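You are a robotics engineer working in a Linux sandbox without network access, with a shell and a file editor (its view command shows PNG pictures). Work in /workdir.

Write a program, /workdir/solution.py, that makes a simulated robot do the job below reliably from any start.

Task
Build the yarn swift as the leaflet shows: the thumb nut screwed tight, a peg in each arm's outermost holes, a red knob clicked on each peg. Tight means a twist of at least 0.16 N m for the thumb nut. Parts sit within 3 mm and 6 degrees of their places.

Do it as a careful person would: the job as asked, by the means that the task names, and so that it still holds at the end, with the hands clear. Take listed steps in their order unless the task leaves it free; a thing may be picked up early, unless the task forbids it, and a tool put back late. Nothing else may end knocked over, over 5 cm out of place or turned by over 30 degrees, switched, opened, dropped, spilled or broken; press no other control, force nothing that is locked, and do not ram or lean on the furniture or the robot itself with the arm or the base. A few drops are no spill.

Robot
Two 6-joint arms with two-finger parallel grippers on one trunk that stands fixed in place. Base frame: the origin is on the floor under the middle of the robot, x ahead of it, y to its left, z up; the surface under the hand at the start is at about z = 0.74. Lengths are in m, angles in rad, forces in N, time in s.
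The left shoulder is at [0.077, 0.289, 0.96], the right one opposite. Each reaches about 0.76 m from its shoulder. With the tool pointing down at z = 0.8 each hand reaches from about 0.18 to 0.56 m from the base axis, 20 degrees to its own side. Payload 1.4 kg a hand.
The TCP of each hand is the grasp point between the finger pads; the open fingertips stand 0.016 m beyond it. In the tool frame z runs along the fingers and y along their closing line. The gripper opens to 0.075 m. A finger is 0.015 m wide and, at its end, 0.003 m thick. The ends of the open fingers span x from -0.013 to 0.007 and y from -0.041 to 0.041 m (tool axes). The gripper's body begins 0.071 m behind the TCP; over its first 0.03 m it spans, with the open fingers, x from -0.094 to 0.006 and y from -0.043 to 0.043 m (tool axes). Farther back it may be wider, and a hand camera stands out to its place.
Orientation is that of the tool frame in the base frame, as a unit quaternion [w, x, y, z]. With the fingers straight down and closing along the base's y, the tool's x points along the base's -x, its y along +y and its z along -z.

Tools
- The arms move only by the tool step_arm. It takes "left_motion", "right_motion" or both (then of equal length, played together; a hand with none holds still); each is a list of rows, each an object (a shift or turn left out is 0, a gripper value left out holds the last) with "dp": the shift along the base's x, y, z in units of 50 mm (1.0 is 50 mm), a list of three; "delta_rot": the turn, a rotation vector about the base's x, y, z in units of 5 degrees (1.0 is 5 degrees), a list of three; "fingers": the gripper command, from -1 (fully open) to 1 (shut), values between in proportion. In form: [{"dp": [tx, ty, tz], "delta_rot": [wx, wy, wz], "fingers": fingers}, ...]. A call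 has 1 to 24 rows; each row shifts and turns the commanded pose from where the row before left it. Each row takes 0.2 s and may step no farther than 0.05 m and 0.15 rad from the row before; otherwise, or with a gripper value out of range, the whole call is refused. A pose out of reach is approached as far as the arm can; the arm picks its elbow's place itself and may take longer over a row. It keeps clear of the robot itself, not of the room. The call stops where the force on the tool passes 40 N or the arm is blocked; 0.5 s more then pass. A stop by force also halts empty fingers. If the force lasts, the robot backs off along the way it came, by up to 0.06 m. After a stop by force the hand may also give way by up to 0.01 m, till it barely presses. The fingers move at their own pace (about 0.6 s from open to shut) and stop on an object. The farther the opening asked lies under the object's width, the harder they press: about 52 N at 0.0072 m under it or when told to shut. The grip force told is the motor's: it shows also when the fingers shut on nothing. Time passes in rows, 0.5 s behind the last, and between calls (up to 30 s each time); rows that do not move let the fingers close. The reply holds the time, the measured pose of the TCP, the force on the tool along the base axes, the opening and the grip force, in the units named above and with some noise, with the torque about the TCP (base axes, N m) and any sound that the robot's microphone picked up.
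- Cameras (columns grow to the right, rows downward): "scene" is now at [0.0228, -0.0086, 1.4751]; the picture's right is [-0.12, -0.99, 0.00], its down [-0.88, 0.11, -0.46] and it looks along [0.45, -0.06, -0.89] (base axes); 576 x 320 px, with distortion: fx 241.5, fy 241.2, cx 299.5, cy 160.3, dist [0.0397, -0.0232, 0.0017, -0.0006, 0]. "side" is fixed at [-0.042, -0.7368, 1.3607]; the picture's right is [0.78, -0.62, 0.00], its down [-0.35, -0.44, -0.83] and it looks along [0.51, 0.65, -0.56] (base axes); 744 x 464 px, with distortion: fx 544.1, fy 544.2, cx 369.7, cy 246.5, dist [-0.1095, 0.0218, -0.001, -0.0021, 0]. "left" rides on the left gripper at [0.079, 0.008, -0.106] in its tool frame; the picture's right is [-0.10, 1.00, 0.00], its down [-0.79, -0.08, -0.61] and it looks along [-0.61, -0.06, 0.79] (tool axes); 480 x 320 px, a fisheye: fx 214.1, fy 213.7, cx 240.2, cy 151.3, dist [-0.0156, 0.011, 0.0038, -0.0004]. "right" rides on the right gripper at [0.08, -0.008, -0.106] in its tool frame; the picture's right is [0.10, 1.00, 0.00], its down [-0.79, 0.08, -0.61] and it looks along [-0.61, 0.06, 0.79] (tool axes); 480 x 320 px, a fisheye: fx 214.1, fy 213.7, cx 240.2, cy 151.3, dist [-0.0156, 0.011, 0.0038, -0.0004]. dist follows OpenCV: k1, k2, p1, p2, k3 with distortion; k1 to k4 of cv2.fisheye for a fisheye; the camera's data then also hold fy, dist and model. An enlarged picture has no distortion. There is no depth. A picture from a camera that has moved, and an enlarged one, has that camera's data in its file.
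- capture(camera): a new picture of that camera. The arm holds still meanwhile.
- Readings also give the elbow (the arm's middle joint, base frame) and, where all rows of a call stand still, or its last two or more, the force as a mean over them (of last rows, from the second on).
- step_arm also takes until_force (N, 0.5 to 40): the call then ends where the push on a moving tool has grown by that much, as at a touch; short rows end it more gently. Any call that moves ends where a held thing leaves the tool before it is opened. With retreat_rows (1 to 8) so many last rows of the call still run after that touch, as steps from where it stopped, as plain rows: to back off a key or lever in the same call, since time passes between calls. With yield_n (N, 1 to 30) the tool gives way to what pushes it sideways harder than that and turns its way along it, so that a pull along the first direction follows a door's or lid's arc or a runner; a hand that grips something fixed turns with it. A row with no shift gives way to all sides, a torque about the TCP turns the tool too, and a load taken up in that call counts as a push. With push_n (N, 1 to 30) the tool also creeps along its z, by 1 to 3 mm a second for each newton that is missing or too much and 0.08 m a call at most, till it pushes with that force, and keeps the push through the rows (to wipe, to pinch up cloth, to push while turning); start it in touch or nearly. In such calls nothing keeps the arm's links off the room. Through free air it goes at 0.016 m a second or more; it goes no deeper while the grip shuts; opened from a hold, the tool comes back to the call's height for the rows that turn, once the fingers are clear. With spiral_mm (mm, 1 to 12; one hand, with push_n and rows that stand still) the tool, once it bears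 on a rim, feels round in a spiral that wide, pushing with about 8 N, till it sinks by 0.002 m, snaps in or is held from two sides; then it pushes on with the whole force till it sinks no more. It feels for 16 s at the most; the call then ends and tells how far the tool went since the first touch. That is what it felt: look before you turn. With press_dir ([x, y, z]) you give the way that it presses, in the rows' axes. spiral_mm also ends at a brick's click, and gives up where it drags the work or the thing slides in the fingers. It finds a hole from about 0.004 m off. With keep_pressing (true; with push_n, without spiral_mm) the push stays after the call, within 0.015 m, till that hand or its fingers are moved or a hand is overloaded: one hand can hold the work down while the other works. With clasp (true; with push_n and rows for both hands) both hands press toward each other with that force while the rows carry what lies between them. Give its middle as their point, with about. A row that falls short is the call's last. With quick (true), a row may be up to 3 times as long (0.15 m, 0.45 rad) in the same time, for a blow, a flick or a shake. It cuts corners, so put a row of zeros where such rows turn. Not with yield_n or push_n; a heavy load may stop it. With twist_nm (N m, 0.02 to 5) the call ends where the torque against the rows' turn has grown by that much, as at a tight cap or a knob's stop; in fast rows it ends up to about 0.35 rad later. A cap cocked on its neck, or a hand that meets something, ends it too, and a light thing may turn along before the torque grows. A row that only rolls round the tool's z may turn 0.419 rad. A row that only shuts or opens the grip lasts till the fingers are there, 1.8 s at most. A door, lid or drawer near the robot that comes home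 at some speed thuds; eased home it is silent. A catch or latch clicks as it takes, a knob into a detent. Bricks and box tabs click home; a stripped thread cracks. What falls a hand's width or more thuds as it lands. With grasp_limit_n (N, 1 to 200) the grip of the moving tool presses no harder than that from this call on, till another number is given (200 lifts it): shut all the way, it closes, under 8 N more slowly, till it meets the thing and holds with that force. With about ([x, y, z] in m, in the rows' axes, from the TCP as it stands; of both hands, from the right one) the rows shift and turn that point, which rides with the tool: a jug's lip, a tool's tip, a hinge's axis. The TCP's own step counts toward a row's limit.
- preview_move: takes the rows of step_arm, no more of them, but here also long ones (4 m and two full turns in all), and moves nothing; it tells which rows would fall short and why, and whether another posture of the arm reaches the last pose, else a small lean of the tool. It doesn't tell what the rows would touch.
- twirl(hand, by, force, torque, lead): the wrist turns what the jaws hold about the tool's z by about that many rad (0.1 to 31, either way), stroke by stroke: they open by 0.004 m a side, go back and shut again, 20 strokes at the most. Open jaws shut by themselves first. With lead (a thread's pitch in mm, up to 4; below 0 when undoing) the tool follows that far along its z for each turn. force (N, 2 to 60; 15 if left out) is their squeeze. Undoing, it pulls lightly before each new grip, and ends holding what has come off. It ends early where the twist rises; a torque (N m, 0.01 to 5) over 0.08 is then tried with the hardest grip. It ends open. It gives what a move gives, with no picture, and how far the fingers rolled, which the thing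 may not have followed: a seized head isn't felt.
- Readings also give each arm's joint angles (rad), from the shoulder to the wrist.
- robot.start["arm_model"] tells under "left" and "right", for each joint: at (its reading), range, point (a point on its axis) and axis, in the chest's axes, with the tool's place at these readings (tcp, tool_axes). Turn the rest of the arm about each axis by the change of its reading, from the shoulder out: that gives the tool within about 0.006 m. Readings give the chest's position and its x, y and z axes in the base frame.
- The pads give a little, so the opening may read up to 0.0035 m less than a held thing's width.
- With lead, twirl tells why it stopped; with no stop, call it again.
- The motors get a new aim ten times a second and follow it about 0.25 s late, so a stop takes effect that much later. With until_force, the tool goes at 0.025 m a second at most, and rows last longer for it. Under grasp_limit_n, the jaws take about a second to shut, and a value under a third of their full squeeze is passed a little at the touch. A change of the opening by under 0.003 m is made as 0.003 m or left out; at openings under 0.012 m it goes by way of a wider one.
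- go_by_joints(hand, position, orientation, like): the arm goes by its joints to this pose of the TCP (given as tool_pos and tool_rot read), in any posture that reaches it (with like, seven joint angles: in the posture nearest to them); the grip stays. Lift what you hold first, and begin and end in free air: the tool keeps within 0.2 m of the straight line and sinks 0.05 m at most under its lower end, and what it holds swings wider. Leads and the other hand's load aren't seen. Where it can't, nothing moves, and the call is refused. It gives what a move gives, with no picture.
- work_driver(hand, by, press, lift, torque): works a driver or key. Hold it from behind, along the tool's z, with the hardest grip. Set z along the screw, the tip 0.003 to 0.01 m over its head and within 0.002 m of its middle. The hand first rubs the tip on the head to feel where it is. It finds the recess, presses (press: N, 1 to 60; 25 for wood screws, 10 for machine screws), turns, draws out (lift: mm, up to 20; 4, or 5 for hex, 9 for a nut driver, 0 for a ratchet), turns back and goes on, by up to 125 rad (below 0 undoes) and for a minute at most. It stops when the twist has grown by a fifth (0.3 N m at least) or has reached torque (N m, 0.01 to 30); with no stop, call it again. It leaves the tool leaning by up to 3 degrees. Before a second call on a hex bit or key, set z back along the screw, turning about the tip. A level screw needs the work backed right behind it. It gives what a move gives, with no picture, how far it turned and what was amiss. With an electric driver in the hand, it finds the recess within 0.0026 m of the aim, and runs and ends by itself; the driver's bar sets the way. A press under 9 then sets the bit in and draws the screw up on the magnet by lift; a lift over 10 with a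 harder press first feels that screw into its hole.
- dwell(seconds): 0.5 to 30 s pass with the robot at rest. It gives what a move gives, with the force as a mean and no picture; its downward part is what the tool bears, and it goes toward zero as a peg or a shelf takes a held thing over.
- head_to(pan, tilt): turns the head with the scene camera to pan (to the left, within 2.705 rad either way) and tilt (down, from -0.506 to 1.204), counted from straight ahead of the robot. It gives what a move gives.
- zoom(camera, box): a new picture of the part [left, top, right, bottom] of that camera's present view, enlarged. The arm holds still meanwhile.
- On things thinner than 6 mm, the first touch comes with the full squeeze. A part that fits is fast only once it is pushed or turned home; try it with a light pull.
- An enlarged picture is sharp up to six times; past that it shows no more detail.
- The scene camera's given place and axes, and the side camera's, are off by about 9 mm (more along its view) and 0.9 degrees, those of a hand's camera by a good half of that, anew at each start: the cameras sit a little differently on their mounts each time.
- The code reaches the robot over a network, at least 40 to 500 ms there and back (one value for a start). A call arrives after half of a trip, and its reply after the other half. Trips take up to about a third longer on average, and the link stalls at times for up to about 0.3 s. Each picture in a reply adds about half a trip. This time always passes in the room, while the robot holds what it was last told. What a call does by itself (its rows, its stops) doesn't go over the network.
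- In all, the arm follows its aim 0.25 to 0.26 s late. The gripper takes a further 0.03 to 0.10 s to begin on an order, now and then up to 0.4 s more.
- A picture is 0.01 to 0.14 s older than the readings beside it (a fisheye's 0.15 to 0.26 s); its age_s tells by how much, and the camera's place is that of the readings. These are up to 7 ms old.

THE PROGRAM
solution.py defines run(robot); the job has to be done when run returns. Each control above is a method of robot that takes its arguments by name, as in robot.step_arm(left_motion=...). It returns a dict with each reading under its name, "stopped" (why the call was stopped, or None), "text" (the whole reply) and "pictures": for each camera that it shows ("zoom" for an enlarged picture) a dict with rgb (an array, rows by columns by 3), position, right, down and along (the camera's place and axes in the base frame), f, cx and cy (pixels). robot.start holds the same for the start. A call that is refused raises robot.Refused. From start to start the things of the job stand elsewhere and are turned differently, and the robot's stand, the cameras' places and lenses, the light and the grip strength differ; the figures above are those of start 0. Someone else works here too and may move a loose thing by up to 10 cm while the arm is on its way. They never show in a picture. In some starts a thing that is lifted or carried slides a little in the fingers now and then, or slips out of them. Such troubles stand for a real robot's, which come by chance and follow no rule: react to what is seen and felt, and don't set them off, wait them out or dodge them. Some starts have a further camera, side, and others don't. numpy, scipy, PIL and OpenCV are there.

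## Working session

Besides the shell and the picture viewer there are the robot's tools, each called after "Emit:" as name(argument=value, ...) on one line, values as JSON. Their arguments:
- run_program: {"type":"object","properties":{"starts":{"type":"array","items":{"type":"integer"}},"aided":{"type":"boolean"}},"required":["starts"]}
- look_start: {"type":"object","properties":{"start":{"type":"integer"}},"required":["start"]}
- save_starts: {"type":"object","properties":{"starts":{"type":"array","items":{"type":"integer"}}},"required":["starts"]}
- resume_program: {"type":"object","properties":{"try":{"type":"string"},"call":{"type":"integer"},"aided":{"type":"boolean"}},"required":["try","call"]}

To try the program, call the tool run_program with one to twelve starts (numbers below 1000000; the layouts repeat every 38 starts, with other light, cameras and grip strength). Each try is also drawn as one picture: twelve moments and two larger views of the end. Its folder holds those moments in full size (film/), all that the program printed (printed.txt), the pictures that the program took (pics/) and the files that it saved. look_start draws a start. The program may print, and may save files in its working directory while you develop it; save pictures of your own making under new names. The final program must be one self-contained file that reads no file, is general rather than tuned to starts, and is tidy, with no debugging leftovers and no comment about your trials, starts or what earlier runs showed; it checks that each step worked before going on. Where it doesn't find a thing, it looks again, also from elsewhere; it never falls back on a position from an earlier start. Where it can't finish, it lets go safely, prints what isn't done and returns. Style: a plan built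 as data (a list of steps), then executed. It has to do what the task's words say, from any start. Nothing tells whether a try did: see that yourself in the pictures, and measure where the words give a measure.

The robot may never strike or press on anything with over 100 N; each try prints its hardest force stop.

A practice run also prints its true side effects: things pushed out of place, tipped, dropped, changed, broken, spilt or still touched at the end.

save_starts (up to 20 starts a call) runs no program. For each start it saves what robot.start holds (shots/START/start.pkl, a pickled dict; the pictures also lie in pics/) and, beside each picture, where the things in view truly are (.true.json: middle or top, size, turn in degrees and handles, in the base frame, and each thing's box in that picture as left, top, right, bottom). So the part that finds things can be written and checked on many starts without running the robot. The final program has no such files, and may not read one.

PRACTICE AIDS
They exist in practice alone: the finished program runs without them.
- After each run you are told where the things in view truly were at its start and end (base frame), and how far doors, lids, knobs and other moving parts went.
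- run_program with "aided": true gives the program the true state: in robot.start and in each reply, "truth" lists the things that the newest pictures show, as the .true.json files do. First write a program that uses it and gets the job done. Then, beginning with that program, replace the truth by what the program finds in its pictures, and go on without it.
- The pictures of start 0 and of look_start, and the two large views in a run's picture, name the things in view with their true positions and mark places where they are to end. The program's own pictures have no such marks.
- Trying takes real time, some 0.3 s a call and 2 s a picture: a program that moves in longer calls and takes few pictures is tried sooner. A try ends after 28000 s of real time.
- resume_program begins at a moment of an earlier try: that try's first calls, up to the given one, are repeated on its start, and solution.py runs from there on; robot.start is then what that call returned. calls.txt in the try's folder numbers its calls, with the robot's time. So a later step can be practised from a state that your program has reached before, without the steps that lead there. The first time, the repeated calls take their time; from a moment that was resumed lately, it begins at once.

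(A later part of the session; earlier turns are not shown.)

```bash
cd /workdir && cat src/c_vision.py
```

```text
# --------------------------------------------------------------------------- fitting pictures

def features(rgb):
    """Two hues and a lightness, all such that a colour cast cancels in a difference."""
    r, g, b = np.moveaxis(np.log(np.asarray(rgb, np.float32) + 12), -1, 0)
    return np.stack([r - g, 0.7 * (b - g), 0.15 * (r + g + b)], -1)


MAT_LOOK = np.float32([-0.18, -0.1, 2.3])
SWELL = 0.25 * MM                                         # how much an outline may be off its model all round


class View:
    """One picture with its lens."""

    def __init__(self, picture):
        self.rgb = np.asarray(picture["rgb"], np.float32)
        self.smooth = cv2.GaussianBlur(self.rgb, (0, 0), 0.7)
        self.features = features(self.smooth)
        self.green = np.float32((self.features[..., :2] < (-0.05, -0.02)).all(-1))
        greens = self.features[self.green > 0]
        self.tones = self.features - (np.median(greens, 0) if len(greens) > 500 else MAT_LOOK)
        self.f = np.array([picture["f"], picture.get("fy", picture["f"])])
        self.centre = np.array([picture["cx"], picture["cy"]])
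        self.size = np.array(self.rgb.shape[1::-1])
        self.dist, self.fisheye = picture.get("dist"), picture.get("model") == "fisheye"
        axes = np.column_stack([picture["right"], picture["down"], picture["along"]])
        self.T = pose(picture["position"], Rotation.from_matrix(axes).as_matrix())

    def project(self, P):
        """Pixels of points given in the camera's axes."""
        xy, z, k = P[..., :2], P[..., 2:], self.dist
        if self.fisheye:
            r = np.linalg.norm(xy, axis=-1, keepdims=True) + 1e-12
            t = np.arctan2(r, z)
            xy = xy / r * t * np.polyval([k[3], k[2], k[1], k[0], 1], t * t)
        else:
            xy = xy / np.maximum(z, 1e-4)
            if k is not None:
                r = np.minimum((xy ** 2).sum(-1, keepdims=True), 2.5)
                x, y = xy[..., :1], xy[..., 1:]
                xy = xy * np.polyval([k[4], k[1], k[0], 1], r) + np.concatenate(
                    [2 * k[2] * x * y + k[3] * (r + 2 * x * x),
                     k[2] * (r + 2 * y * y) + 2 * k[3] * x * y], -1)
        return xy * self.f + self.centre

    def rays(self, uv):
        """Directions, in the camera's axes, that pixels look along."""
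        xy = ((np.asarray(uv, float) - self.centre) / self.f).reshape(-1, 1, 2)
        if self.dist is not None:
            lens = cv2.fisheye if self.fisheye else cv2
            xy = lens.undistortPoints(xy, np.eye(3), np.array(self.dist, float))
        return unit(np.c_[xy.reshape(-1, 2), np.ones(len(xy))])

    def shows(self, uv, margin=3):
        inside = ((uv > margin) & (uv < self.size - 1 - margin)).all(-1)
        if self.fisheye:
            inside &= np.linalg.norm(uv - self.centre, axis=-1) < 0.48 * self.size[0] - margin
        return inside


def read(image, uv):
    return cv2.remap(image, uv.astype(np.float32), None, cv2.INTER_LINEAR,
                     borderMode=cv2.BORDER_REPLICATE)


def cast(placed, rays):
    """Depth, stuff and body of the first solid on each ray from the camera."""
    depth = np.full(len(rays), np.inf)
    stuff, owner = np.full(len(rays), STUFF.index("unknown")), np.full(len(rays), -1)
    for index, (body, M) in enumerate(placed):
        origin, local = inv(M)[:3, 3], rays @ M[:3, :3]
        for solid in body.solids:
            d = solid.hit(origin, local) - 0.002 * solid.hollow
            nearer = d < depth
            depth[nearer], stuff[nearer], owner[nearer] = d[nearer], solid.stuff, index
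    return depth, stuff, owner


class Outline:
    """Points on the edges that a view should show, with the contrast expected across each."""

    def __init__(self, view, placed, only=None, step=4.0):
        found = [np.zeros((0, 8))]
        for index, (body, M) in enumerate(placed):
            if only is None or body in only:
                found += [self._contour(view, solid, M, index, step) for solid in body.solids]
        found = np.vstack(found)
        P, out, owner, stuff = found[:, :3], found[:, 3:6], found[:, 6].astype(int), found[:, 7]
        far = np.linalg.norm(P, axis=1)
        aside = out * far[:, None] / view.f[0]
        depth, seen, whose = (a.reshape(4, -1) for a in cast(
            placed, unit(np.vstack([P + k * aside for k in (-2.0, -0.6, 0.6, 3.0)]))))
        contrast = PALETTE[:, seen[2]] - PALETTE[:, seen[1]]
        keep = ((seen[0] == stuff) & (seen[1] == stuff) & (whose[1] == owner)
                & (np.abs(depth[1] - far) < 0.008) & (depth[2] > far - 0.003)
                & (seen[2] == seen[3]) & (seen[2] != STUFF.index("unknown"))
                & (seen[2] != STUFF.index("finger"))
                & (np.linalg.norm(contrast[0], axis=1) > 0.12))
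        self.P, self.out, self.owner = P[keep], out[keep], owner[keep]
        self.contrast = contrast[:, keep] / np.maximum((contrast[:, keep] ** 2).sum(2, keepdims=True), 0.03)
        self.uv = view.project(self.P)
        along = view.project(self.P + 1e-5 * np.cross(self.out, unit(self.P))) - self.uv
        normal = unit(along[:, ::-1] * [1, -1])
        across = ((view.project(self.P + 1e-5 * self.out) - self.uv) * normal).sum(1) / 1e-5
        self.normal, self.scale = normal * np.sign(across)[:, None], np.abs(across)

    @staticmethod
    def _contour(view, solid, M, index, step):
        origin = inv(M)[:3, 3]
        a, b, n, m = solid.pieces.transpose(1, 0, 2)
        rim = (((a - origin) * n).sum(1) > 0) != (((a - origin) * m).sum(1) > 0)
        if solid.hollow:
            rim = (np.abs(n[:, 2] - m[:, 2]) > 0.5) & (np.abs(a[:, 2] - origin[2])
                                                       < np.abs(solid.centre[2] - origin[2]))
        a, b, outward = apply(M, a[rim]), apply(M, b[rim]), (n + m)[rim]
        ua, ub = view.project(a), view.project(b)
        length = np.linalg.norm(ub - ua, axis=1) * (view.shows(ua, -20) | view.shows(ub, -20))
        length = np.cumsum(np.minimum(length, 100) * (a[:, 2] > 0.01))
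        if not len(length) or length[-1] < step:
            return np.zeros((0, 8))
        marks = np.arange(step / 2, length[-1], step)
        k = np.searchsorted(length, marks)
        t = (length[k] - marks) / np.diff(np.r_[0, length])[k]
        P = b[k] + t[:, None] * (a - b)[k]
        out = unit(np.cross((b - a)[k], P))
        if solid.hollow:
            outward = outward * [1, 1, 0]
        out *= np.sign((out * (outward[k] @ M[:3, :3].T)).sum(1))[:, None]
        rows = np.c_[P, out, np.full(len(P), index), np.full(len(P), solid.stuff)]
        return rows[view.shows(view.project(P))]

    def likeness(self, change):
        """How well changes of colour, one row for each point, agree with the expected ones."""
        wanted = self.contrast[:, :, None]
        share = (change * wanted).sum(-1)
        amiss = np.sqrt(np.maximum((change ** 2).sum(-1) * (wanted ** 2).sum(-1) - share ** 2, 0))
        return (share - 0.5 * amiss).max(0)

    def measure(self, view, reach):
        """How many pixels outward each edge truly lies, and whether it was found."""
        s = np.arange(-reach - 3, reach + 4)
        profile = read(view.features, self.uv[:, None] + s[:, None] * self.normal[:, None])
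        like = self.likeness(profile[:, 4:] - profile[:, :-4])
        peak = (like[:, 1:-1] >= like[:, :-2]) & (like[:, 1:-1] >= like[:, 2:])
        like, s = like[:, 1:-1] * peak, s[3:-3]
        best = (np.minimum(like, 0.8) * np.exp(-0.6 * (s / reach) ** 2)).argmax(1)
        offset, found = s[best].astype(float), like[np.arange(len(best)), best] > 0.25
        fine = np.arange(-2.5, 2.6, 0.5)
        for _ in range(2):
            colour = read(view.smooth, self.uv[:, None]
                          + (offset[:, None] + fine)[..., None] * self.normal[:, None])
            inner, outer = colour[:, :2].mean(1, keepdims=True), colour[:, -2:].mean(1, keepdims=True)
            share = ((colour - inner) * (outer - inner)).sum(-1) / (((outer - inner) ** 2).sum(-1) + 1)
            offset += np.clip(5.5 * (0.5 - np.clip(share, 0, 1).mean(1)), -1, 1)
        return offset, found

    def scan(self, view, motions, width):
        """Mean likeness of the outline after each of many motions in the camera's axes."""
        if not len(self.P):
            return np.zeros(len(motions))
        uv = view.project(np.einsum("mij,nj->nmi", motions[:, :3, :3], self.P) + motions[:, :3, 3])
        blurred = cv2.GaussianBlur(view.features, (0, 0), 0.5 * width)
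        aside = width * self.normal[:, None]
        like = self.likeness(read(blurred, uv + aside) - read(blurred, uv - aside))
        return (np.clip(like, 0, 0.8) * view.shows(uv)).mean(0)


class Sight:
    """Pictures from one standing camera, whose pose C in the room is known to within cov.

    mount is the camera's pose in the tool's frame, where carried bodies are given.
    """

    def __init__(self, views, C, cov, mount=None):
        self.views, self.C, self.cov, self.mount = list(views), C, cov, mount

    def frame(self, body):
        return inv(self.mount if body.carried else self.C)

    def place(self, bodies):
        return [(body, self.frame(body) @ body.T) for body in bodies]

    def aim(self, bodies, span, marks):
        """Turns the camera to where the edges of the marks agree best with the first view."""
        view = self.views[0]
        for span, count in ((span, 15), (span / 5, 7)):
            outline = Outline(view, self.place(bodies), marks, 9)
            grid = np.linspace(-span, span, count)
            turns = list(itertools.product(grid, grid, np.linspace(-span, span, 5) * 0.7))
            motions = np.array([pose(R=turn(w)) for w in turns])
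            score = outline.scan(view, motions, max(2.0, view.f[0] * (grid[1] - grid[0]) * 0.7))
            self.C = self.C @ inv(motions[score.argmax()])

    def seek(self, body, bodies, axis, about, turns, span, pace=0.002):
        """Moves a body to where it best agrees with the first view: turned about an axis by
        any of these angles, and shifted across that axis by up to span."""
        view, frame, start, best = self.views[0], self.frame(body), body.T, (-np.inf,)
        steps = np.arange(-span, span + 1e-9, pace)
        shifts = np.array(list(itertools.product(steps, steps))) @ np.eye(3)[axis == 0]
        width = max(2.0, view.f[0] * pace / np.linalg.norm(apply(frame, about)))
        for group in np.array_split(turns, int(np.ptp(turns) / 0.28) + 1):
            body.place(turned(start, axis * group.mean(), about))
            poses = np.repeat([turned(start, axis * angle, about) for angle in group], len(shifts), 0)
            poses[:, :3, 3] += np.tile(shifts, (len(group), 1))
            outline = Outline(view, self.place(bodies), body.family, 6)
            score = outline.scan(view, frame @ poses @ inv(frame @ body.T), width)
            score -= 0.03 * np.add.outer(np.abs(group), np.linalg.norm(shifts, axis=1) / (span + pace)).ravel()
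            best = max(best, (score.max(), poses[score.argmax()]), key=lambda b: b[0])
        body.place(best[1])

    def fit(self, bodies, free=(), reaches=(10, 6, 4, 3, 3), camera=True, only=None, start=None):
        """Adjusts the camera and the free bodies, each held to its prior, to the edges seen."""
        movers = list(free)
        priors = [self.C if start is None else start] + [b.expected for b in movers]
        weights = [np.linalg.inv(c) for c in [self.cov if camera else np.eye(6) * 1e-14]
                   + [b.cov for b in movers]]
        for reach in reaches:
            placed = self.place(bodies)
            rows, offsets, owners, shown = [np.zeros((0, 6 + 7 * len(movers)))], [[]], [[]], [[]]
            for view in self.views:
                outline = Outline(view, placed, only, 3.0 if view.fisheye else 5.0)
                if len(outline.P):
                    closer = 1.0 if view is self.views[0] or reach < 4 else 1.5
                    offset, found = outline.measure(view, int(reach * closer))
                    rows.append(self._slopes(outline, placed, movers)[found])
                    offsets.append(offset[found])
                    owners.append(outline.owner[found])
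                    shown.append(outline.owner)
            J, r = np.vstack(rows), np.concatenate(offsets)
            drift = np.concatenate([untwist(inv(T0) @ T) for T0, T in
                                    zip(priors, [self.C] + [b.seat for b in movers])]
                                   + [np.zeros(len(movers))])
            prior = np.eye(len(drift)) / SWELL ** 2
            for k, w in enumerate(weights):
                prior[6 * k:6 * k + 6, 6 * k:6 * k + 6] = w
            d = np.zeros(len(drift))
            for width in np.array([1.0, 0.7, 0.5, 0.4, 0.3, 0.25]) * reach:
                w = 0.5 / (1 + ((r - J @ d) / width) ** 2) ** 2
                H = J.T @ (J * w[:, None]) + prior
                d = np.linalg.solve(H, J.T @ (w * r) - prior @ drift)
            self.C = self.C @ twist(d[:6])
            for k, body in enumerate(movers, 1):
                body.place(body.T @ twist(d[6 * k:6 * k + 6]))
        agree = np.concatenate(owners)[np.abs(r - J @ d) < 1.3]
        shown = np.concatenate(shown)
        for index, body in enumerate(bodies):
            if only is None or body in only:
                body.seen = int((shown == index).sum())
                body.support = (agree == index).sum() / max(body.seen, 1)
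        return len(agree) / max(len(shown), 1)

    @staticmethod
    def _slopes(outline, placed, movers):
        """Pixels that each edge point moves outward for each motion of camera and bodies,
        and for each body's swelling."""
        g = outline.out * outline.scale[:, None]
        J = np.zeros((len(g), 6 + 7 * len(movers)))
        bodies, frames = zip(*placed)
        in_room = np.array([not body.carried for body in bodies])[outline.owner]
        J[in_room, :6] = -np.c_[g, np.cross(outline.P, g)][in_room]
        for k, body in enumerate(movers):
            M = frames[bodies.index(body)]
            mine = np.array([other in body.family for other in bodies])[outline.owner]
            J[mine, 6 * k + 6:6 * k + 12] = np.c_[g @ M[:3, :3],
                                                  np.cross(outline.P - M[:3, 3], g) @ M[:3, :3]][mine]
            J[:, k - len(movers)] = outline.scale * (outline.owner == bodies.index(body))
        return J
```

```bash
cd /workdir && cat src/f_bench.py; cat src/i_plan.py
```

```text
# --------------------------------------------------------------------------- looking

KIT = [*BARS, "spacer", "washer", "nut"] + ["peg", "knob"] * 4
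# kind: what it goes on, its height there, and how far over that it meets bolt, hole or pin
FITS = {"cross foot": ("foot", 0.0, 0.081), "spacer": ("foot", 0.018, 0.072),
        "washer": ("foot", 0.052, 0.038), "lower arm": ("foot", 0.058, 0.032),
        "upper arm": ("lower arm", 0.0, 0.023), "nut": ("foot", 0.0845, 0.0055),
        "peg": ("arms", 0.003, 0.015), "knob": ("peg", 0.082, 0.007)}
LAPPED = ("cross foot", "upper arm")                      # these drop into their base's notch
TWINS = {"lower arm": "upper arm", "upper arm": "lower arm"}      # alike but for the notch
PADS = np.array([-1, 0, 9]) * MM                          # the middle of the pads, in the tool's axes
IN_HAND = spread([1, 0.5, 1], [0.7, 3, 0.7])               # how a part may sit between the fingers
PLAY = {"lower arm": spread(0.4, [2, 2, 3]), "upper arm": spread(0.3, 0.7),     # and on its base
        "peg": spread([0.3, 0.3, 1], [1.2, 1.2, 0.1]), "nut": spread([0.4, 0.4, 1.5], 0.1)}


def tally(bodies):
    """The share of their outlines that agreed with the last pictures, and the points on these."""
    seen = sum(body.seen for body in bodies)
    return sum(body.support * body.seen for body in bodies) / max(seen, 1), seen


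def zoom_box(lens, P, magnify):
    """The part of a camera's view around a point given in its axes."""
    half = (np.full(2, lens.size[1]) if lens.fisheye else lens.size) / 2 / magnify
    middle = np.clip(lens.project(P), half, lens.size - half)
    return [int(round(v)) for v in (*(middle - half), *(middle + half))]


class Bench:
    """What is known of the things on the table, and the ways to look at them."""

    def __init__(self, robot):
        self.robot = robot
        self.arms = [Arm(robot, hand) for hand in ("left", "right")]
        self.bodies, self.phantoms = [], []
        self.platform, self.trunk = Body("platform", pose()), Body("trunk", pose())
        self.head_error, self.offsets = pose(), {}        # by hand: seen less read, at its calibration
        self.unfound = None                               # how many parts the last survey missed

    def all(self, kind):
        return [body for body in self.bodies if body.kind == kind]

    def one(self, kind):
        if not self.all(kind):
            raise Setback(f"the {kind} is not to be seen")
        return self.all(kind)[0]

    def built(self, kind):
        return [body for body in self.all(kind) if body.base is not None]

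    def loose(self, kind):
        return [body for body in self.all(kind) if body.base is None]

    def seats(self, kind):
        """The empty seats for a kind of part, each as its base and its pose on that."""
        on, z, _ = FITS[kind]
        if kind == "peg":
            seats = [(bar, flat(side * HOLES[-1] * MM, 0, z)) for bar in self.swift()[1:] for side in (1, -1)]
        elif kind == "knob":
            seats = [(peg, flat(0, 0, z)) for peg in self.built("peg")]
        else:
            yaws = range(0, 180, 15) if kind == "lower arm" else [90 * (kind in LAPPED)]
            seats = [(self.one(on), flat(0, 0, z, yaw * DEG)) for yaw in yaws]
        return [(base, seat) for base, seat in seats if not any(
            rider.kind == kind and np.linalg.norm((rider.home - seat)[:2, 3]) < 0.01 for rider in base.riders)]

    def swift(self):
        """The parts of the swift that can move against each other or the board."""
        return self.all("foot") + self.built("lower arm") + self.built("upper arm")

    def missing(self):
        """The kinds of the parts that are neither on the table nor in a hand."""
        known = self.bodies + [arm.load for arm in self.arms if arm.load]
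        return list((Counter(KIT) - Counter(body.kind for body in known)).elements())

    def forget(self, body):
        self.bodies = [other for other in self.bodies if other not in body.family]
        body.mount(None)

    def distrust(self, body):
        self.forget(body)
        self.phantoms.append(body)

    def around(self, arm=None):
        hand = [gripper(arm.opening + 0.001 * arm.shut)] + [arm.load] * bool(arm.load) if arm else []
        return self.bodies + [self.platform] + hand

    def seek(self, sight, bodies, body, span):
        """Searches about for a body that has moved. Feet and arms share the bolt but turn apart."""
        if body.carried:
            most = 8 if body.support > 0.6 else 72
            sight.seek(body, bodies, Y, PADS, np.arange(-most, most + 1, 4) * DEG, 0.014)
            if tilt_of(inv(body.home) @ body.T) > 10 * DEG:
                body.home = body.T
            return
        rotors = self.built("lower arm") if body in self.swift() else []
        for rotor in rotors:
            rotor.mount(None)
        turns = np.arange(-45, 46, 1.5) * DEG if body.kind in BARS else np.zeros(1)
        sight.seek(body, bodies, Z, body.p, turns, span, max(0.003, span / 20))
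        for rotor in rotors:
            foot = self.one("foot")
            foot.place(shifted(foot.T, (body.p - foot.p) * [1, 1, 0]))
            rotor.mount(foot, flat(0, 0, rotor.p[2] - foot.p[2], yaw_of(rotor.T) - yaw_of(foot.T)))

    def adjust(self, sight, bodies, free, span=0.021):
        """Fits the camera and the free bodies; searches about for those that do not agree."""
        def fit():
            for body in free:
                body.cov = (body.slack * (carry_over(IN_HAND, body.T) + spread([0, 0, 3], 0)) if body.carried
                            else PLAY[body.kind] if body.base else on_top(body))
            return sight.fit(bodies, free, (7, 5, 4, 3, 3), only=[b for b in bodies if b.kind != "gripper"])

        agreement, swift = fit(), self.swift()
        for body in sorted(free, key=lambda b: b not in swift[1:]):
            group = [b for b in body.family if body in swift[1:] or not set(b.chain) & set(swift[1:])]
            support, seen = tally(group)
            enough = (0.97 if len(sight.views) > 1 else 0.6) if body.carried else 0.5
            if seen < 20 or support > enough or body.base and body not in swift[:2]:
                continue
            camera, states = sight.C, [dict(vars(b)) for b in bodies]
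            self.seek(sight, bodies, body, span)
            again, (better, shown) = fit(), tally(group)
            if better > support + 0.15 * (1 - support) and better * shown > 0.8 * support * seen + 5:
                agreement = again
            else:
                sight.C = camera
                for other, state in zip(bodies, states):
                    vars(other).update(state)
        return agreement

    def overview(self):
        """Pictures of the head's camera: the whole, and each half of the board enlarged."""
        view = View(self.robot.capture(camera="scene")["pictures"]["scene"])
        sight = Sight([view], view.T @ self.head_error, spread(9, 1))
        board = self.bodies[0].T if self.bodies else find_board(sight)
        if board is None:
            raise Setback("the board is not to be seen")
        for side in (1, -1):
            corners = list(itertools.product((-0.2, 0.21), (-0.04 * side, 0.46 * side), (0, 0.04)))
            uv = view.project(apply(inv(sight.C) @ board, corners))
            part = zoom_box(view, view.rays([(uv.min(0) + uv.max(0)) / 2])[0],
                            max(1.5, (view.size / np.ptp(uv, axis=0)).min()))
            sight.views.append(View(self.robot.zoom(camera="scene", box=part)["pictures"]["zoom"]))
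        if not self.bodies:
            first = [Body("board", board)]
            first += Search(sight, first + [self.platform]).find(BARS, 0.35)
            for body in first:
                body.cov = on_top(body, 15, 2)
            if sight.fit(first + [self.platform], first, (8, 6, 4, 3, 3)) < 0.45:
                raise Setback("the board does not look as it should")
            self.bodies, self.head_error = first[:1], inv(view.T) @ sight.C
        return sight

    def shoot(self, arm, close=None, wide=True, zooms=(2.0,)):
        """Takes the hand camera's whole view and enlarged ones around a point in the room."""
        views = []
        if wide:
            views.append(View(self.robot.capture(camera=arm.hand)["pictures"][arm.hand]))
        for magnify in zooms if close is not None else ():
            part = zoom_box(arm.lens, apply(inv(arm.T @ arm.mount), close), magnify)
            views.append(View(self.robot.zoom(camera=arm.hand, box=part)["pictures"]["zoom"]))
        moved = arm.since_look()
        return Sight(views, arm.T @ arm.mount, spread(1 + 4 * moved, 0.3 + 1.5 * moved), arm.mount)

    def orient(self, arm, sight):
        """Finds where the camera stands from the room's edges in its whole view."""
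        bodies, guess, tries = self.around(arm), sight.C, []
        apart = [body for body in self.bodies if not body.base and not body.riders]
        for span, marks in ((max(2 * np.sqrt(sight.cov[3, 3]), 2 * DEG), self.bodies),
                            (7 * DEG, apart), (12 * DEG, apart)):
            sight.C = guess
            sight.aim(bodies, span, marks)
            agreement = sight.fit(bodies, (), (9, 6, 4), only=marks, start=guess)
            tries.append((min(agreement, 1.5 * tally(apart)[0] + 10 / (1 + tally(apart)[1])), sight.C))
            if tries[-1][0] > 0.45:
                break
        sight.C = max(tries, key=lambda t: t[0])[1]

    def look(self, arm, close=None, free=(), wide=False):
        """Fits the hand's pose and that of the free bodies to new pictures of its camera."""
        far = arm.since_look() > 0.15
        sight, bodies = self.shoot(arm, close, wide or far or close is None), self.around(arm)
        if far:
            self.orient(arm, sight)
        if self.adjust(sight, bodies, list(free)) < 0.2:
            raise Setback(f"the {arm.hand} camera does not show what it should")
        arm.correct(sight.C @ inv(arm.mount))
        return sight

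    def cross_look(self, arm, other, base):
        """Settles, from the other hand's camera, what a hand's own cannot tell: how far off
        the part in that hand is, compared with the base that it is to go on."""
        part, hand = arm.load, Body("gripper", arm.T)
        ray, long = np.r_[unit((inv(part.T) @ arm.mount)[:3, 3]), 0, 0, 0], part.kind in BARS
        twin = Body(part.kind, arm.T @ part.T, np.outer(ray, ray) * (4 * MM) ** 2
                    + carry_over(spread(0.5, [0.5, 4, 0.5]), pose(R=part.T[:3, :3])))
        if long and abs(unit((inv(twin.T) @ other.T @ other.mount)[:2, 3])[1]) > 0.7:
            twin.cov += spread(4 * X, 0)                  # seen broadside, it shows how far along it is
        hand.solids, far = hand_solids(arm.opening), np.linalg.norm(twin.p - other.T[:3, 3])
        sight = self.shoot(other, twin.p, False, [3.5 * far + 0.5] * long + [min(6, 11 * far + 0.5)])
        sight.cov, bodies = spread(3, 0.3), self.around(other) + [hand, twin]
        sight.aim(bodies, 0.8 * DEG, self.bodies + [twin])
        sight.fit(bodies, [twin], (10, 7, 5, 4, 3, 3), only=[base, twin])
        if all(body.support > 0.55 and body.seen > 8 for body in (base, twin)):
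            part.T = part.home = inv(arm.T) @ twin.T
            part.slack = 0.1

    def calibrate(self, arm):
        """Finds how the camera sits on its hand, from the fingers in its view, and where the
        robot stands among the things that it has seen."""
        sight = self.shoot(arm, apply(arm.T, [0, 0, -0.005]), zooms=(1.6,))
        self.orient(arm, sight)
        hand, view = gripper(arm.opening), sight.views[-1]
        bodies, frame = [hand, Body("screen", pose(), carried=True)], sight.frame(hand)
        shifts = np.array([pose(p) for p in itertools.product(np.arange(-20, 21, 2) * MM, repeat=3)])
        outline = Outline(view, sight.place(bodies), [hand], 8)
        hand.home = hand.T = shifts[outline.scan(view, frame @ shifts @ inv(frame), 4.0).argmax()]
        sight.fit(bodies, [hand], (6, 4, 3, 2), camera=False, only=[hand])
        if hand.support < 0.6:
            raise Setback(f"the {arm.hand} camera does not show its fingers")
        sight.mount = arm.mount = inv(hand.T) @ arm.mount
        arm.correct(sight.C @ inv(arm.mount))
        self.offsets[arm.hand] = (arm.T - arm.reading)[:3, 3] * [1, 1, 0]
        self.platform.T = self.trunk.T = pose(np.mean(list(self.offsets.values()), 0))
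        return sight

    def inspect(self, arm, part):
        """Looks at a loose part from close by, and finds it anew if it is not where it was."""
        before = part.T
        sight = self.look(arm, part.middle, [part], wide=True)
        search = Search(sight, [body for body in self.around(arm) if body is not part], astray=True)
        best = search.trial(part.kind, part.T)
        if part.kind not in BARS:
            best = search.resettle(best)
            if best.support < (0.9 if part.kind == "knob" else 0.78) or best.toppled:
                best = max(best, search.resettle(best, True), key=lambda body: body.merit)
            if best.support < 0.4 or best.total < 15:
                best = max([best] + search.trials([part.kind]), key=lambda body: body.merit)
        elif best.support < 0.85:
            best = max([best, search.resettle(best, True)] + search.trials([part.kind]),
                       key=lambda bar: (bar.support - 0.08 * bar.toppled) * min(bar.seen, 150))
        if best.support < 0.25 or best.total < 10:
            self.distrust(part)
            raise Setback(f"the {part.kind} is not where it was")
        part.T = spun_like(best.T, before, np.pi if part.kind in BARS else 1e-9)
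        if (part.kind in TWINS and not part.toppled and self.loose(TWINS[part.kind])
                and best.support + 0.03 < search.trial(TWINS[part.kind], part.T).support):
            self.bodies = [Body(TWINS[body.kind], body.T) if body.kind in TWINS and not body.base else body
                           for body in self.bodies]
            raise Setback("the two arms were taken for each other")


# --------------------------------------------------------------------------- the job

class Builder(Fitter):
    """The steps of the plan. Each one returns at once if its result stands already."""

    def __init__(self, robot):
        super().__init__(robot)
        self.sited = self.tight = False
        self.site = None

    def goals(self, kind, seats):
        """Seats as costs and poses. Close to a shoulder, a peg comes down too slanted;
        beyond the bolt, the wrist leans the wrong way for the push that a knob needs."""
        def cost(p):
            return max(0, {"peg": 120 * (0.28 - min(arm.chain.distance(p) for arm in self.arms)),
                           "knob": 40 * (p[0] + 0.03 - self.one("foot").p[0])}.get(kind, 0))
        return [(cost(T[:3, 3]), T) for T in (base.T @ seat for base, seat in seats)]

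    def plan_for(self, part, seats):
        """The best way to bring a part to a seat; the lower arm has to suit the upper one too."""
        goals = self.goals(part.kind, seats)
        for k, (_, T) in enumerate(goals if part.kind == "lower arm" else []):
            with supposing(part, T):
                plans = [self.plan_for(bar, [(part, flat(0, 0, 0, np.pi / 2))])
                         for bar in self.loose("upper arm")]
            goals[k] = min([20.0] + [plan.cost for plan in plans]), T
        return self.choose(part, goals, FITS[part.kind][2])

    def best_turn(self, kind, planner):
        """The turn of the arms, most often none, after which the planner finds the best plan."""
        angles = {"upper arm": (30, -30, 60, -60, 90), "peg": (90, -90, 180), "knob": (90, -90, 180)}
        rotor, best = (self.built("lower arm") or self.all("foot"))[0], (np.inf, 0, Plan(np.inf))
        for angle in np.array((0, *angles.get(kind, ()))) * DEG:
            extra = (2 + abs(angle) / 2) * (angle != 0)
            if best[0] > extra + 4:
                with supposing(rotor, rotor.T @ flat(0, 0, 0, angle)):
                    for plan in planner():
                        best = min(best, (plan.cost + extra, angle, plan), key=lambda b: b[0])
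        return best[1:]

    def fetch(self, kind):
        """Takes a loose part to its seat, or does what has to come before that."""
        parts, seats = self.loose(kind), self.seats(kind)
        ready = [part for part in parts if kind == "peg" or not (part.toppled if kind in BARS else part.askew)]
        angle, plan = self.best_turn(kind, lambda: (self.plan_for(part, seats) for part in ready))
        if plan.cost == np.inf:
            self.relocate(parts[0])
        elif angle:
            self.turn_arms(angle)
        elif self.take(plan):
            self.insert(plan.arm, *seats[plan.seat])

    def carry_on(self, arm):
        """Tries once more to fit the part that a hand is left holding; then takes it anew."""
        part, seats = arm.load, self.seats(arm.load.kind)
        angle, plan = self.best_turn(part.kind, lambda: [self.choose_put(
            arm, self.goals(part.kind, seats), FITS[part.kind][2])])
        if plan.cost == np.inf or part.tries >= (4 if part.kind == "peg" else 2):
            self.put_aside(arm)
        elif angle:
            self.turn_arms(angle)
        else:
            self.insert(arm, *seats[plan.seat])

    def build(self, kind, count=1):
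        """Sees to it that so many parts of a kind are in their seats."""
        for _ in range(12):
            if len(self.built(kind)) >= count:
                return
            holder = next((arm for arm in self.arms if arm.load), None)
            if holder and holder.load.kind != kind:
                self.put_aside(holder)
            elif not holder and not self.loose(kind):
                self.survey()
                if not self.loose(kind) and len(self.built(kind)) < count:
                    raise Setback(f"no {kind} is to be seen")
            else:
                if kind in ("peg", "knob"):               # over a foot the arms bear a push
                    self.align_arms(np.pi / 2, 8 * DEG)
                self.carry_on(holder) if holder else self.fetch(kind)
        raise Setback(f"the {kind} cannot be taken")

    def ready(self):
        return "foot" not in self.missing() and len(self.offsets) == len(self.arms)

    def find_parts(self):
        """Finds the board and the parts; after a setback, checks what was known of them."""
        if not self.bodies:
            self.robot.head_to(pan=-0.05, tilt=1.0)
        else:
            self.take_stock()
        if self.unfound is None or len(self.missing()) > self.unfound or not self.ready():
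            self.survey()
        if not self.ready():
            raise Setback("the pictures do not show enough to begin")

    def sites(self, foot, cross):
        """Poses near the foot's own where the swift has room and the hands reach it, with costs."""
        clutter, tall = self.clutter(foot, cross), self.clutter(foot, above=0.05)
        spokes = np.linspace(-0.125, 0.125, 11)[:, None, None] * [X, Y]
        hubs = []
        for shift in itertools.product(np.arange(-0.042, 0.043, 0.014), repeat=2):
            hub, far = foot.p + (*shift, 0), np.hypot(*shift)
            near, farther = sorted(arm.chain.distance(hub) for arm in self.arms)
            if far < 0.043:
                hubs.append((50 * max(0, near - 0.41) + 10 * max(0, farther - 0.5) + 8 * far
                             + 300 * max(0, 0.205 - tall(hub)) + 15 * max(0, 0.13 - clutter(hub)), hub))
        hubs = sorted(hubs, key=lambda h: h[0])
        for cost, hub in hubs[:3] + [h for h in hubs[3:] if np.allclose(h[1], foot.p)]:
            for angle in np.arange(-45, 91, 15) * DEG:
                T = flat(*hub, yaw_of(foot.T) + angle)
                if clutter(apply(T, spokes)).min() > 0.03:
                    yield cost + 0.3 * abs(angle) + 1.0 * (not np.allclose(T, foot.T, atol=1e-3)), T

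    def site_foot(self):
        """Shifts and turns the foot a little, if the hands reach it much better that way."""
        while not self.sited:
            holder = next((arm for arm in self.arms if arm.load), None)
            if holder:
                self.set_down(holder, self.site)
                self.sited = True
                return
            if not self.all("foot") or not self.all("cross foot"):
                self.survey()
            foot, cross, sites = self.one("foot"), self.one("cross foot"), []
            for cost, T in self.sites(foot, cross):
                with supposing(foot, T):
                    sites.append((cost + min(30, self.plan_for(cross, self.seats(cross.kind)).cost), T))
            plan = self.choose(foot, sites, 0.01)
            best = min(sites, key=lambda site: site[0], default=(0, foot.T))[1]
            self.sited = plan.cost == np.inf or np.allclose(best, foot.T, atol=1e-3)
            if not self.sited:
                self.site = [sites[plan.seat]]
                self.take(plan)

    def clear_nook(self):
        """Moves the small parts that the arms would shut in, or that lean under them."""
        for _ in range(8):
            hub = self.one("foot").p
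            parts = [part for part in self.loose("nut") + self.loose("knob")
                     if np.linalg.norm(part.p - hub) < 0.2 and (part.p[0] < 0.3 or part.askew)]
            if not parts or self.built("cross foot") or any(arm.load for arm in self.arms):
                return
            self.relocate(parts[0])

    def tighten(self):
        if not self.tight:
            self.screw(self.built("nut")[0])
            self.tight = True

    def align_arms(self, period=np.pi, within=3 * DEG):
        """Turns the lower arm into line with the foot, or with either foot."""
        self.turn_arms(wrap(yaw_of(self.one("foot").T) - yaw_of(self.one("lower arm").T), period), within)

    def review(self):
        self.take_stock()
        if self.missing():
            raise Setback(f"a {self.missing()[0]} is not in its place")

    def recover(self):
        """Takes all push off the hands, frees empty ones and lifts them clear."""
        for arm in self.arms:
            if arm.T[2, 3] < TOP + 0.2:
                with contextlib.suppress(Setback, self.robot.Refused):
                    arm.shunned.append(arm.q if arm.goal is None else arm.goal)
                    arm.relax()
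                    if arm.load is None and arm.shut:
                        arm.grip(arm.opening + 0.014)
                    room, solids = self.room(), hand_solids(arm.opening, arm.load)
                    rungs = arm.rungs(arm.q, 6)
                    gaps = [room.gap(solids, T, 0.012) for T in arm.forward(np.array(rungs))[0]]
                    arm.follow(rungs[:max(2, np.argmax(gaps) + 1)], free=False)

    def give_up(self):
        """Sets down what the hands hold and takes them away."""
        for arm, let_go in itertools.product(self.arms, (self.put_aside, self.lay_down)):
            with contextlib.suppress(Setback, self.robot.Refused):
                if arm.load is not None:
                    let_go(arm)
        with contextlib.suppress(Setback, self.robot.Refused):
            self.park()


PLAN = [
    ("find the parts", Builder.find_parts),
    ("set the foot within reach", Builder.site_foot),
    ("clear the room for the swift", Builder.clear_nook),
    ("lap the cross foot over the foot", Builder.build, "cross foot"),
    ("put the spacer on the bolt", Builder.build, "spacer"),
    ("put the washer on the bolt", Builder.build, "washer"),
    ("put the arm with its notch up on the bolt", Builder.build, "lower arm"),
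    ("lap the other arm over it", Builder.build, "upper arm"),
    ("put the thumb nut on the bolt", Builder.build, "nut"),
    ("screw the thumb nut tight", Builder.tighten),
    *[(f"push peg {n} into an outermost hole", Builder.build, "peg", n) for n in (1, 2, 3, 4)],
    *[(f"click knob {n} onto a peg", Builder.build, "knob", n) for n in (1, 2, 3, 4)],
    ("turn the arms into line with the feet", Builder.align_arms),
    ("take the hands away and check the swift", Builder.review),
]
TRIES = 6


def run(robot):
    """Works through the plan; after a setback it goes through it again from the top."""
    builder, setbacks, index = Builder(robot), Counter(), 0
    while index < len(PLAN):
        name, action, *arguments = PLAN[index]
        try:
            action(builder, *arguments)
            index += 1
        except (Setback, robot.Refused) as trouble:
            print(f"{name}: {trouble}")
            setbacks[name] += 1
            builder.recover()
            if setbacks[name] == TRIES:
                builder.give_up()
                print("Not done:", "; ".join(step[0] for step in PLAN[index:]))
                return
            index = 0
    print("The yarn swift is built.")
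```

```bash
cd /workdir && cat src/b_model.py
```

```text
# --------------------------------------------------------------------------- the solid model

# stuff: its two hues and its lightness (see features), counted from those of the green mat
LOOKS = {"mat": (0, 0, 0), "wood": (0.35, -0.11, 0.04), "dark": (0.45, -0.05, -0.15),
         "rim": (0.42, -0.08, -0.15), "steel": (0.17, 0.09, 0.0), "white": (0.19, 0.1, 0.2),
         "brass": (0.3, -0.46, -0.22), "red": (0.95, 0.02, -0.17), "hole": (0.5, -0.2, -0.5),
         "socket": (1.2, 0.03, -0.72), "finger": (0.2, 0.1, -0.33), "shade": (0.45, -0.05, -0.32),
         "light": (0.27, 0.0, -0.05), "unknown": (0, 0, 0)}
GLARE = {"wood": (0.23, -0.04, 0.14), "dark": (0.33, -0.01, 0.0),      # a second look, by the light
         "brass": (0.2, -0.05, 0.2), "steel": (0.17, 0.05, -0.2), "shade": (0.33, -0.01, -0.2),
         "light": (0.0, 0.0, -0.22), "white": (0.22, 0.16, -0.16)}
STUFF = list(LOOKS)
PALETTE = np.array([[LOOKS[s] for s in STUFF], [GLARE.get(s, LOOKS[s]) for s in STUFF]], np.float32)


class Solid:
    """A convex solid of one stuff, given by its corners in mm."""

    def __init__(self, corners, stuff, edges=True):
        corners = np.asarray(corners, float) * MM
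        hull = ConvexHull(corners)
        self.stuff, self.hollow = STUFF.index(stuff), stuff in ("hole", "socket")
        self.corners = corners[hull.vertices]
        self.centre = (corners.max(0) + corners.min(0)) / 2
        self.radius = np.linalg.norm(corners - self.centre, axis=1).max()
        self.planes = np.unique(np.round(hull.equations, 7), axis=0)
        pieces = []
        for face, (simplex, others) in enumerate(zip(hull.simplices, hull.neighbors)):
            for k, other in enumerate(others):
                n, m = hull.equations[face, :3], hull.equations[other, :3]
                if other > face and n @ m < 0.99999:
                    a, b = corners[np.delete(simplex, k)]
                    t = np.linspace(0, 1, int(np.linalg.norm(b - a) / 0.008) + 2)[:, None]
                    line = a + t * (b - a)
                    pieces += [(p, q, n, m) for p, q in zip(line, line[1:])]
        self.pieces = np.array(pieces).reshape(-1, 4, 3)
        ends = self.pieces[:, :2].reshape(-1, 3)
        self.samples = ends[np.unique(np.round(ends / 0.004), axis=0, return_index=True)[1]]
        if not edges:
            self.pieces = self.pieces[:0]

    def hit(self, origin, rays):
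        """How far each ray goes before it enters the solid (inf if it never does)."""
        depth = np.full(len(rays), np.inf)
        to_centre = self.centre - origin
        near = np.flatnonzero(to_centre @ to_centre - (rays @ to_centre) ** 2 < self.radius ** 2)
        slope = rays[near] @ self.planes[:, :3].T
        t = -(self.planes[:, :3] @ origin + self.planes[:, 3]) / np.where(slope == 0, 1e-12, slope)
        enter = np.where(slope < 0, t, -np.inf).max(1)
        leave = np.where(slope >= 0, t, np.inf).min(1)
        inside = (enter < leave) & (enter > 0)
        depth[near[inside]] = enter[inside]
        return depth

    def moved(self, T):
        other = copy.copy(self)
        other.corners, other.centre = apply(T, self.corners), apply(T, self.centre)
        other.samples = apply(T, self.samples)
        normals = self.planes[:, :3] @ T[:3, :3].T
        other.planes = np.c_[normals, self.planes[:, 3] - normals @ T[:3, 3]]
        other.pieces = self.pieces @ T[:3, :3].T + np.outer([1, 1, 0, 0], T[:3, 3])
        return other

    def gap(self, points):
        """A lower bound of each point's distance from the solid; below zero inside it."""
        return (points @ self.planes[:, :3].T + self.planes[:, 3]).max(1)


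def box(x, y, z, stuff, edges=True):
    return Solid(list(itertools.product(x, y, z)), stuff, edges)


def lathe(profile, stuff, x=0.0, sides=32, edges=True):
    """A turned solid from (radius, height) pairs."""
    angles = np.arange(sides) * 2 * np.pi / sides
    grow = 2 / (1 + np.cos(np.pi / sides))
    return Solid([(x + grow * r * np.cos(a), grow * r * np.sin(a), z)
                  for r, z in profile for a in angles], stuff, edges)


def bore(radius, low, high, x=0.0, stuff="hole"):
    """A hole, drawn as a dark disc just under either face."""
    return lathe([(radius, low + 0.8), (radius, high - 0.8)], stuff, x, 20)


def bar(length, stuff, notch_up, holes=()):
    """A half-lapped bar with its origin under its middle."""
    half, lap = length / 2, (0, 9) if notch_up else (9, 18)
    ends = [box((s * NOTCH, s * half), (-15, 15), (0, 18), stuff) for s in (-1, 1)]
    return (ends + [box((-NOTCH, NOTCH), (-15, 15), lap, stuff), bore(4.35, *lap)]
            + [bore(4.35, 0, 18, s * x) for x in holes for s in (-1, 1)])


def finger(side):
    """One finger in the tool's axes, with its inner face at y = 0."""
    def slab(*levels):
        return [(x, side * y, z) for level, z in levels for x, y in level]
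    return [Solid(slab(*levels), "finger") for levels in zip(FINGER, FINGER[1:])]


NOTCH = 15.6
HOLES = (100, 130, 160)
FINGER = [([(6.0, 0), (6.0, 2.7), (-6.7, 2.7), (-6.7, 0)], 16.0),
          ([(6.3, 0.95), (6.3, 7.6), (-30.8, 5.3), (-30.8, 0.95)], -11.5),
          ([(8.0, 4.1), (8.0, 27.5), (-73.6, 12.0), (-73.6, 4.1)], -62.0)]
MAT, STEP = np.array([(-150, 170), (-410, 410)]), 9       # the board's extent and thickness
RACK = np.array([(41, 69), (-390, -210)])
TOP = 0.74 + STEP * MM
# where the board's post and rack hold their parts
FIXTURES = {"washer": [flat(-0.010, 0.190, 0.008)],
            "peg": [flat(0.055, y, 0.003) for y in (-0.233, -0.278, -0.323, -0.368)]}
SHAPES = {
    "board": [box(*MAT, (-1, 0), "mat"), box(*MAT, (-STEP, -1), "rim", edges=False),
              box((-190, 900), (-1200, 1200), (-30, -STEP), "wood", edges=False),
              box(*RACK, (0, 18), "wood"),
              lathe([(3.7, 0), (3.7, 18)], "wood", sides=12).moved(FIXTURES["washer"][0] @ flat(0, 0, -0.008))],
    "foot": bar(250, "dark", True)[:3] + [lathe([(3.85, 9), (3.85, 89.2), (3.05, 90)], "steel", sides=20)],
    "cross foot": bar(250, "dark", False),
    "lower arm": bar(360, "wood", True, HOLES),
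    "upper arm": bar(360, "wood", False, HOLES),
    "spacer": [lathe([(19, 0), (20, 1), (20, 7), (16, 13)], "wood"),
               lathe([(16, 12), (16, 22)], "wood"),
               lathe([(16, 21), (20, 27), (20, 33), (19, 34)], "wood"), bore(4.35, 0, 34)],
    "washer": [lathe([(16.5, 0), (17, 0.5), (17, 5.5), (16.5, 6)], "white")],
    "nut": [lathe([(9, 0), (9, 4.5)], "brass"), bore(4.5, 0, 19),
            lathe([(9, 3.7), (14.2, 6), (14.2, 17), (12.1, 19)], "brass")],
    "peg": [lathe([(2.85, 0), (3.85, 1), (3.85, 15)], "dark", sides=20),
            lathe([(6.85, 15), (6.85, 82)], "dark", sides=24),
            lathe([(3, 82), (3, 88), (2.3, 89)], "dark", sides=16)],
    "knob": [lathe([(11.4, 0), (12, 1), (12, 10), (11.6, 12), (10, 16), (6.5, 19), (2, 20)],
                   "red", sides=24), bore(3.3, 0, 8, stuff="socket")],
    "gripper": [box((-94, 10), (-50, 50), (-100, -63), "finger", edges=False),
                lathe([(36, -210), (36, -100)], "finger", x=-44, sides=12, edges=False)],
    "camera": [box((66, 104), (-22, 22), (-134, -95), "finger", edges=False),
               box((-10, 66), (-14, 14), (-136, -106), "finger", edges=False)],
    "backdrop": [Solid([(x, y, z) for x, z in ((178, -9), (328, 251), (380, -9)) for y in (-235, 235)],
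                       "unknown", edges=False),                                         # leaflet
                 box((-400, 600), (620, 700), (-9, 600), "unknown", edges=False),       # wall
                 box((-400, 180), (572, 700), (130, 185), "unknown", edges=False)],     # window sill
    "screen": [box((-900, 900), (-900, 900), (30, 40), "light", edges=False)],      # behind the fingers
    "platform": [box((-80, 157), (-432, 432), (805, 865), "unknown", edges=False)],
    "trunk": [box((-80, 110), (-355, 355), (865, 1300), "unknown", edges=False)],
}
SHADED = {"peg": [lathe([(6.9, 82.0), (6.9, 82.05)], "shade", sides=24)]}      # while under the hand
FINGERS = {side: finger(side) for side in (1, -1)}


def extent(kind):
    """Half the width, and the height, of a kind of part."""
    return np.vstack([solid.corners for solid in SHAPES[kind]]).max(0)[1:]


def upended(kind):
    return turned(pose(), X * np.pi, Z * extent(kind)[1] / 2)


class Body:
    """A thing with its pose T, in the room or, when carried, in the tool's frame.

    A part that is built in rides on its base and moves with it; home is its place there,
    or in the hand.
    """

    def __init__(self, kind, T, cov=None, carried=False):
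        self.kind, self.T, self.cov, self.carried = kind, T, cov, carried
        self.solids = list(SHAPES[kind])
        self.base, self.home, self.riders = None, None, []
        self.support, self.seen, self.tries, self.slack = 0.0, 0, 0, 1.0

    @property
    def p(self):
        return self.T[:3, 3]

    @property
    def seat(self):
        return self.T if self.base is None else inv(self.base.T) @ self.T

    @property
    def middle(self):
        return apply(self.T, Z * extent(self.kind)[1] / 2)

    @property
    def askew(self):
        return tilt_of(self.T) > 3 * DEG

    @property
    def toppled(self):
        """0 if it stands, 1 if it lies on its side, 2 if it is upside down."""
        return round(tilt_of(self.T) / (90 * DEG))

    @property
    def rolls(self):
        """Whether it is a knob on its dome, which rests at any tilt."""
        return self.kind == "knob" and self.toppled > 0

    @property
    def expected(self):
        return self.seat if self.home is None else spun_like(self.home, self.seat)

    @property
    def chain(self):
        """The body and all that it rides on."""
        return [self] + (self.base.chain if self.base else [])

    @property
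    def family(self):
        return [self] + [body for rider in self.riders for body in rider.family]

    def place(self, T):
        seats = [rider.seat for rider in self.riders]
        self.T = pose(T[:3, 3], squared(T[:3, :3]))
        for rider, seat in zip(self.riders, seats):
            rider.place(self.T @ seat)

    def mount(self, base, seat=None):
        if self.base is not None:
            self.base.riders = [rider for rider in self.base.riders if rider is not self]
        self.base, self.home = base, seat
        if base is not None:
            base.riders = base.riders + [self]
            self.place(base.T @ seat)


def gripper(opening):
    hand = Body("gripper", pose(), spread(5, 0.5), carried=True)
    for side, solids in FINGERS.items():
        hand.solids += [solid.moved(pose(Y * side * opening / 2)) for solid in solids]
    return hand


def hand_solids(opening, load=None):
    solids = gripper(opening).solids + SHAPES["camera"]
    return solids + ([solid.moved(load.T) for solid in load.solids] if load else [])


class Room:
    """The solids of some bodies, to measure gaps from."""

    def __init__(self, bodies):
        self.solids = [solid.moved(body.T) for body in bodies for solid in body.solids
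                       if not solid.hollow]
        self.centres = np.array([solid.centre for solid in self.solids])
        self.radii = np.array([solid.radius for solid in self.solids])

    def gap(self, solids, T, enough=0.03):
        """The smallest gap, up to enough, between the room and solids that stand at T."""
        least, back = enough, inv(T)
        for mine in solids:
            centre = apply(T, mine.centre)
            apart = np.linalg.norm(self.centres - centre, axis=1) - self.radii - mine.radius
            for k in np.flatnonzero(apart < least):
                theirs = self.solids[k]
                if theirs.gap(centre[None])[0] < mine.radius + least:
                    least = min(least, theirs.gap(apply(T, mine.samples)).min(),
                                mine.gap(apply(back, theirs.samples)).min())
        return least

    def hides(self, point, eyes):
        """Whether something stands between a point and each of some eyes."""
        rays = (eyes - point).reshape(-1, 3)
        free = np.min([solid.hit(point, unit(rays)) for solid in self.solids], 0)
        return (free < np.linalg.norm(rays, axis=1)).reshape(eyes.shape[:-1])

    def floor(self, points, below):
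        """How high the tops under points are, of the solids that begin below a height."""
        eye = points.mean(0) + 30 * Z
        rays = unit(points - eye)
        near = np.linalg.norm((self.centres - eye)[:, :2], axis=1) < self.radii + np.ptp(points, axis=0).max()
        depths = [solid.hit(eye, rays) for solid in itertools.compress(self.solids, near)
                  if solid.corners[:, 2].min() < max(below, TOP)]
        return np.maximum(eye[2] + np.min(depths, 0, initial=np.inf) * rays[:, 2], TOP - STEP * MM)

    def let_down(self, body):
        """Moves a body up or down, and tips it, till it rests with its middle as low as can be."""
        points, tips = np.vstack([solid.samples for solid in body.solids if not solid.hollow]), False
        for most in (0.4, 0.3, 0.2, 0.1, 0):
            P = apply(body.T, points)
            floor = self.floor(P, body.middle[2])
            tips |= np.ptp(floor) > 0.002 and not body.rolls
            if not tips or not most:
                break
            rise, a, b = linprog(X, -np.c_[np.ones(len(P)), (P - body.middle)[:, :2]], P[:, 2] - floor,
                                 bounds=[(None, None), (-most, most), (-most, most)]).x
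            body.T = shifted(turned(body.T, np.array([b, -a, 0]), body.middle), Z * rise)
        body.T = shifted(body.T, Z * (floor - P[:, 2]).max())
        return body

    def wrist_gap(self, arm, q):
        """The smallest gap between the room and the motors of a wrist, over rows of joint angles."""
        motors = arm.chain.links(q + arm.error[:6])[2][:, 3:5].reshape(-1, 3)
        return min(solid.gap(motors).min() for solid in self.solids) - 0.055
```

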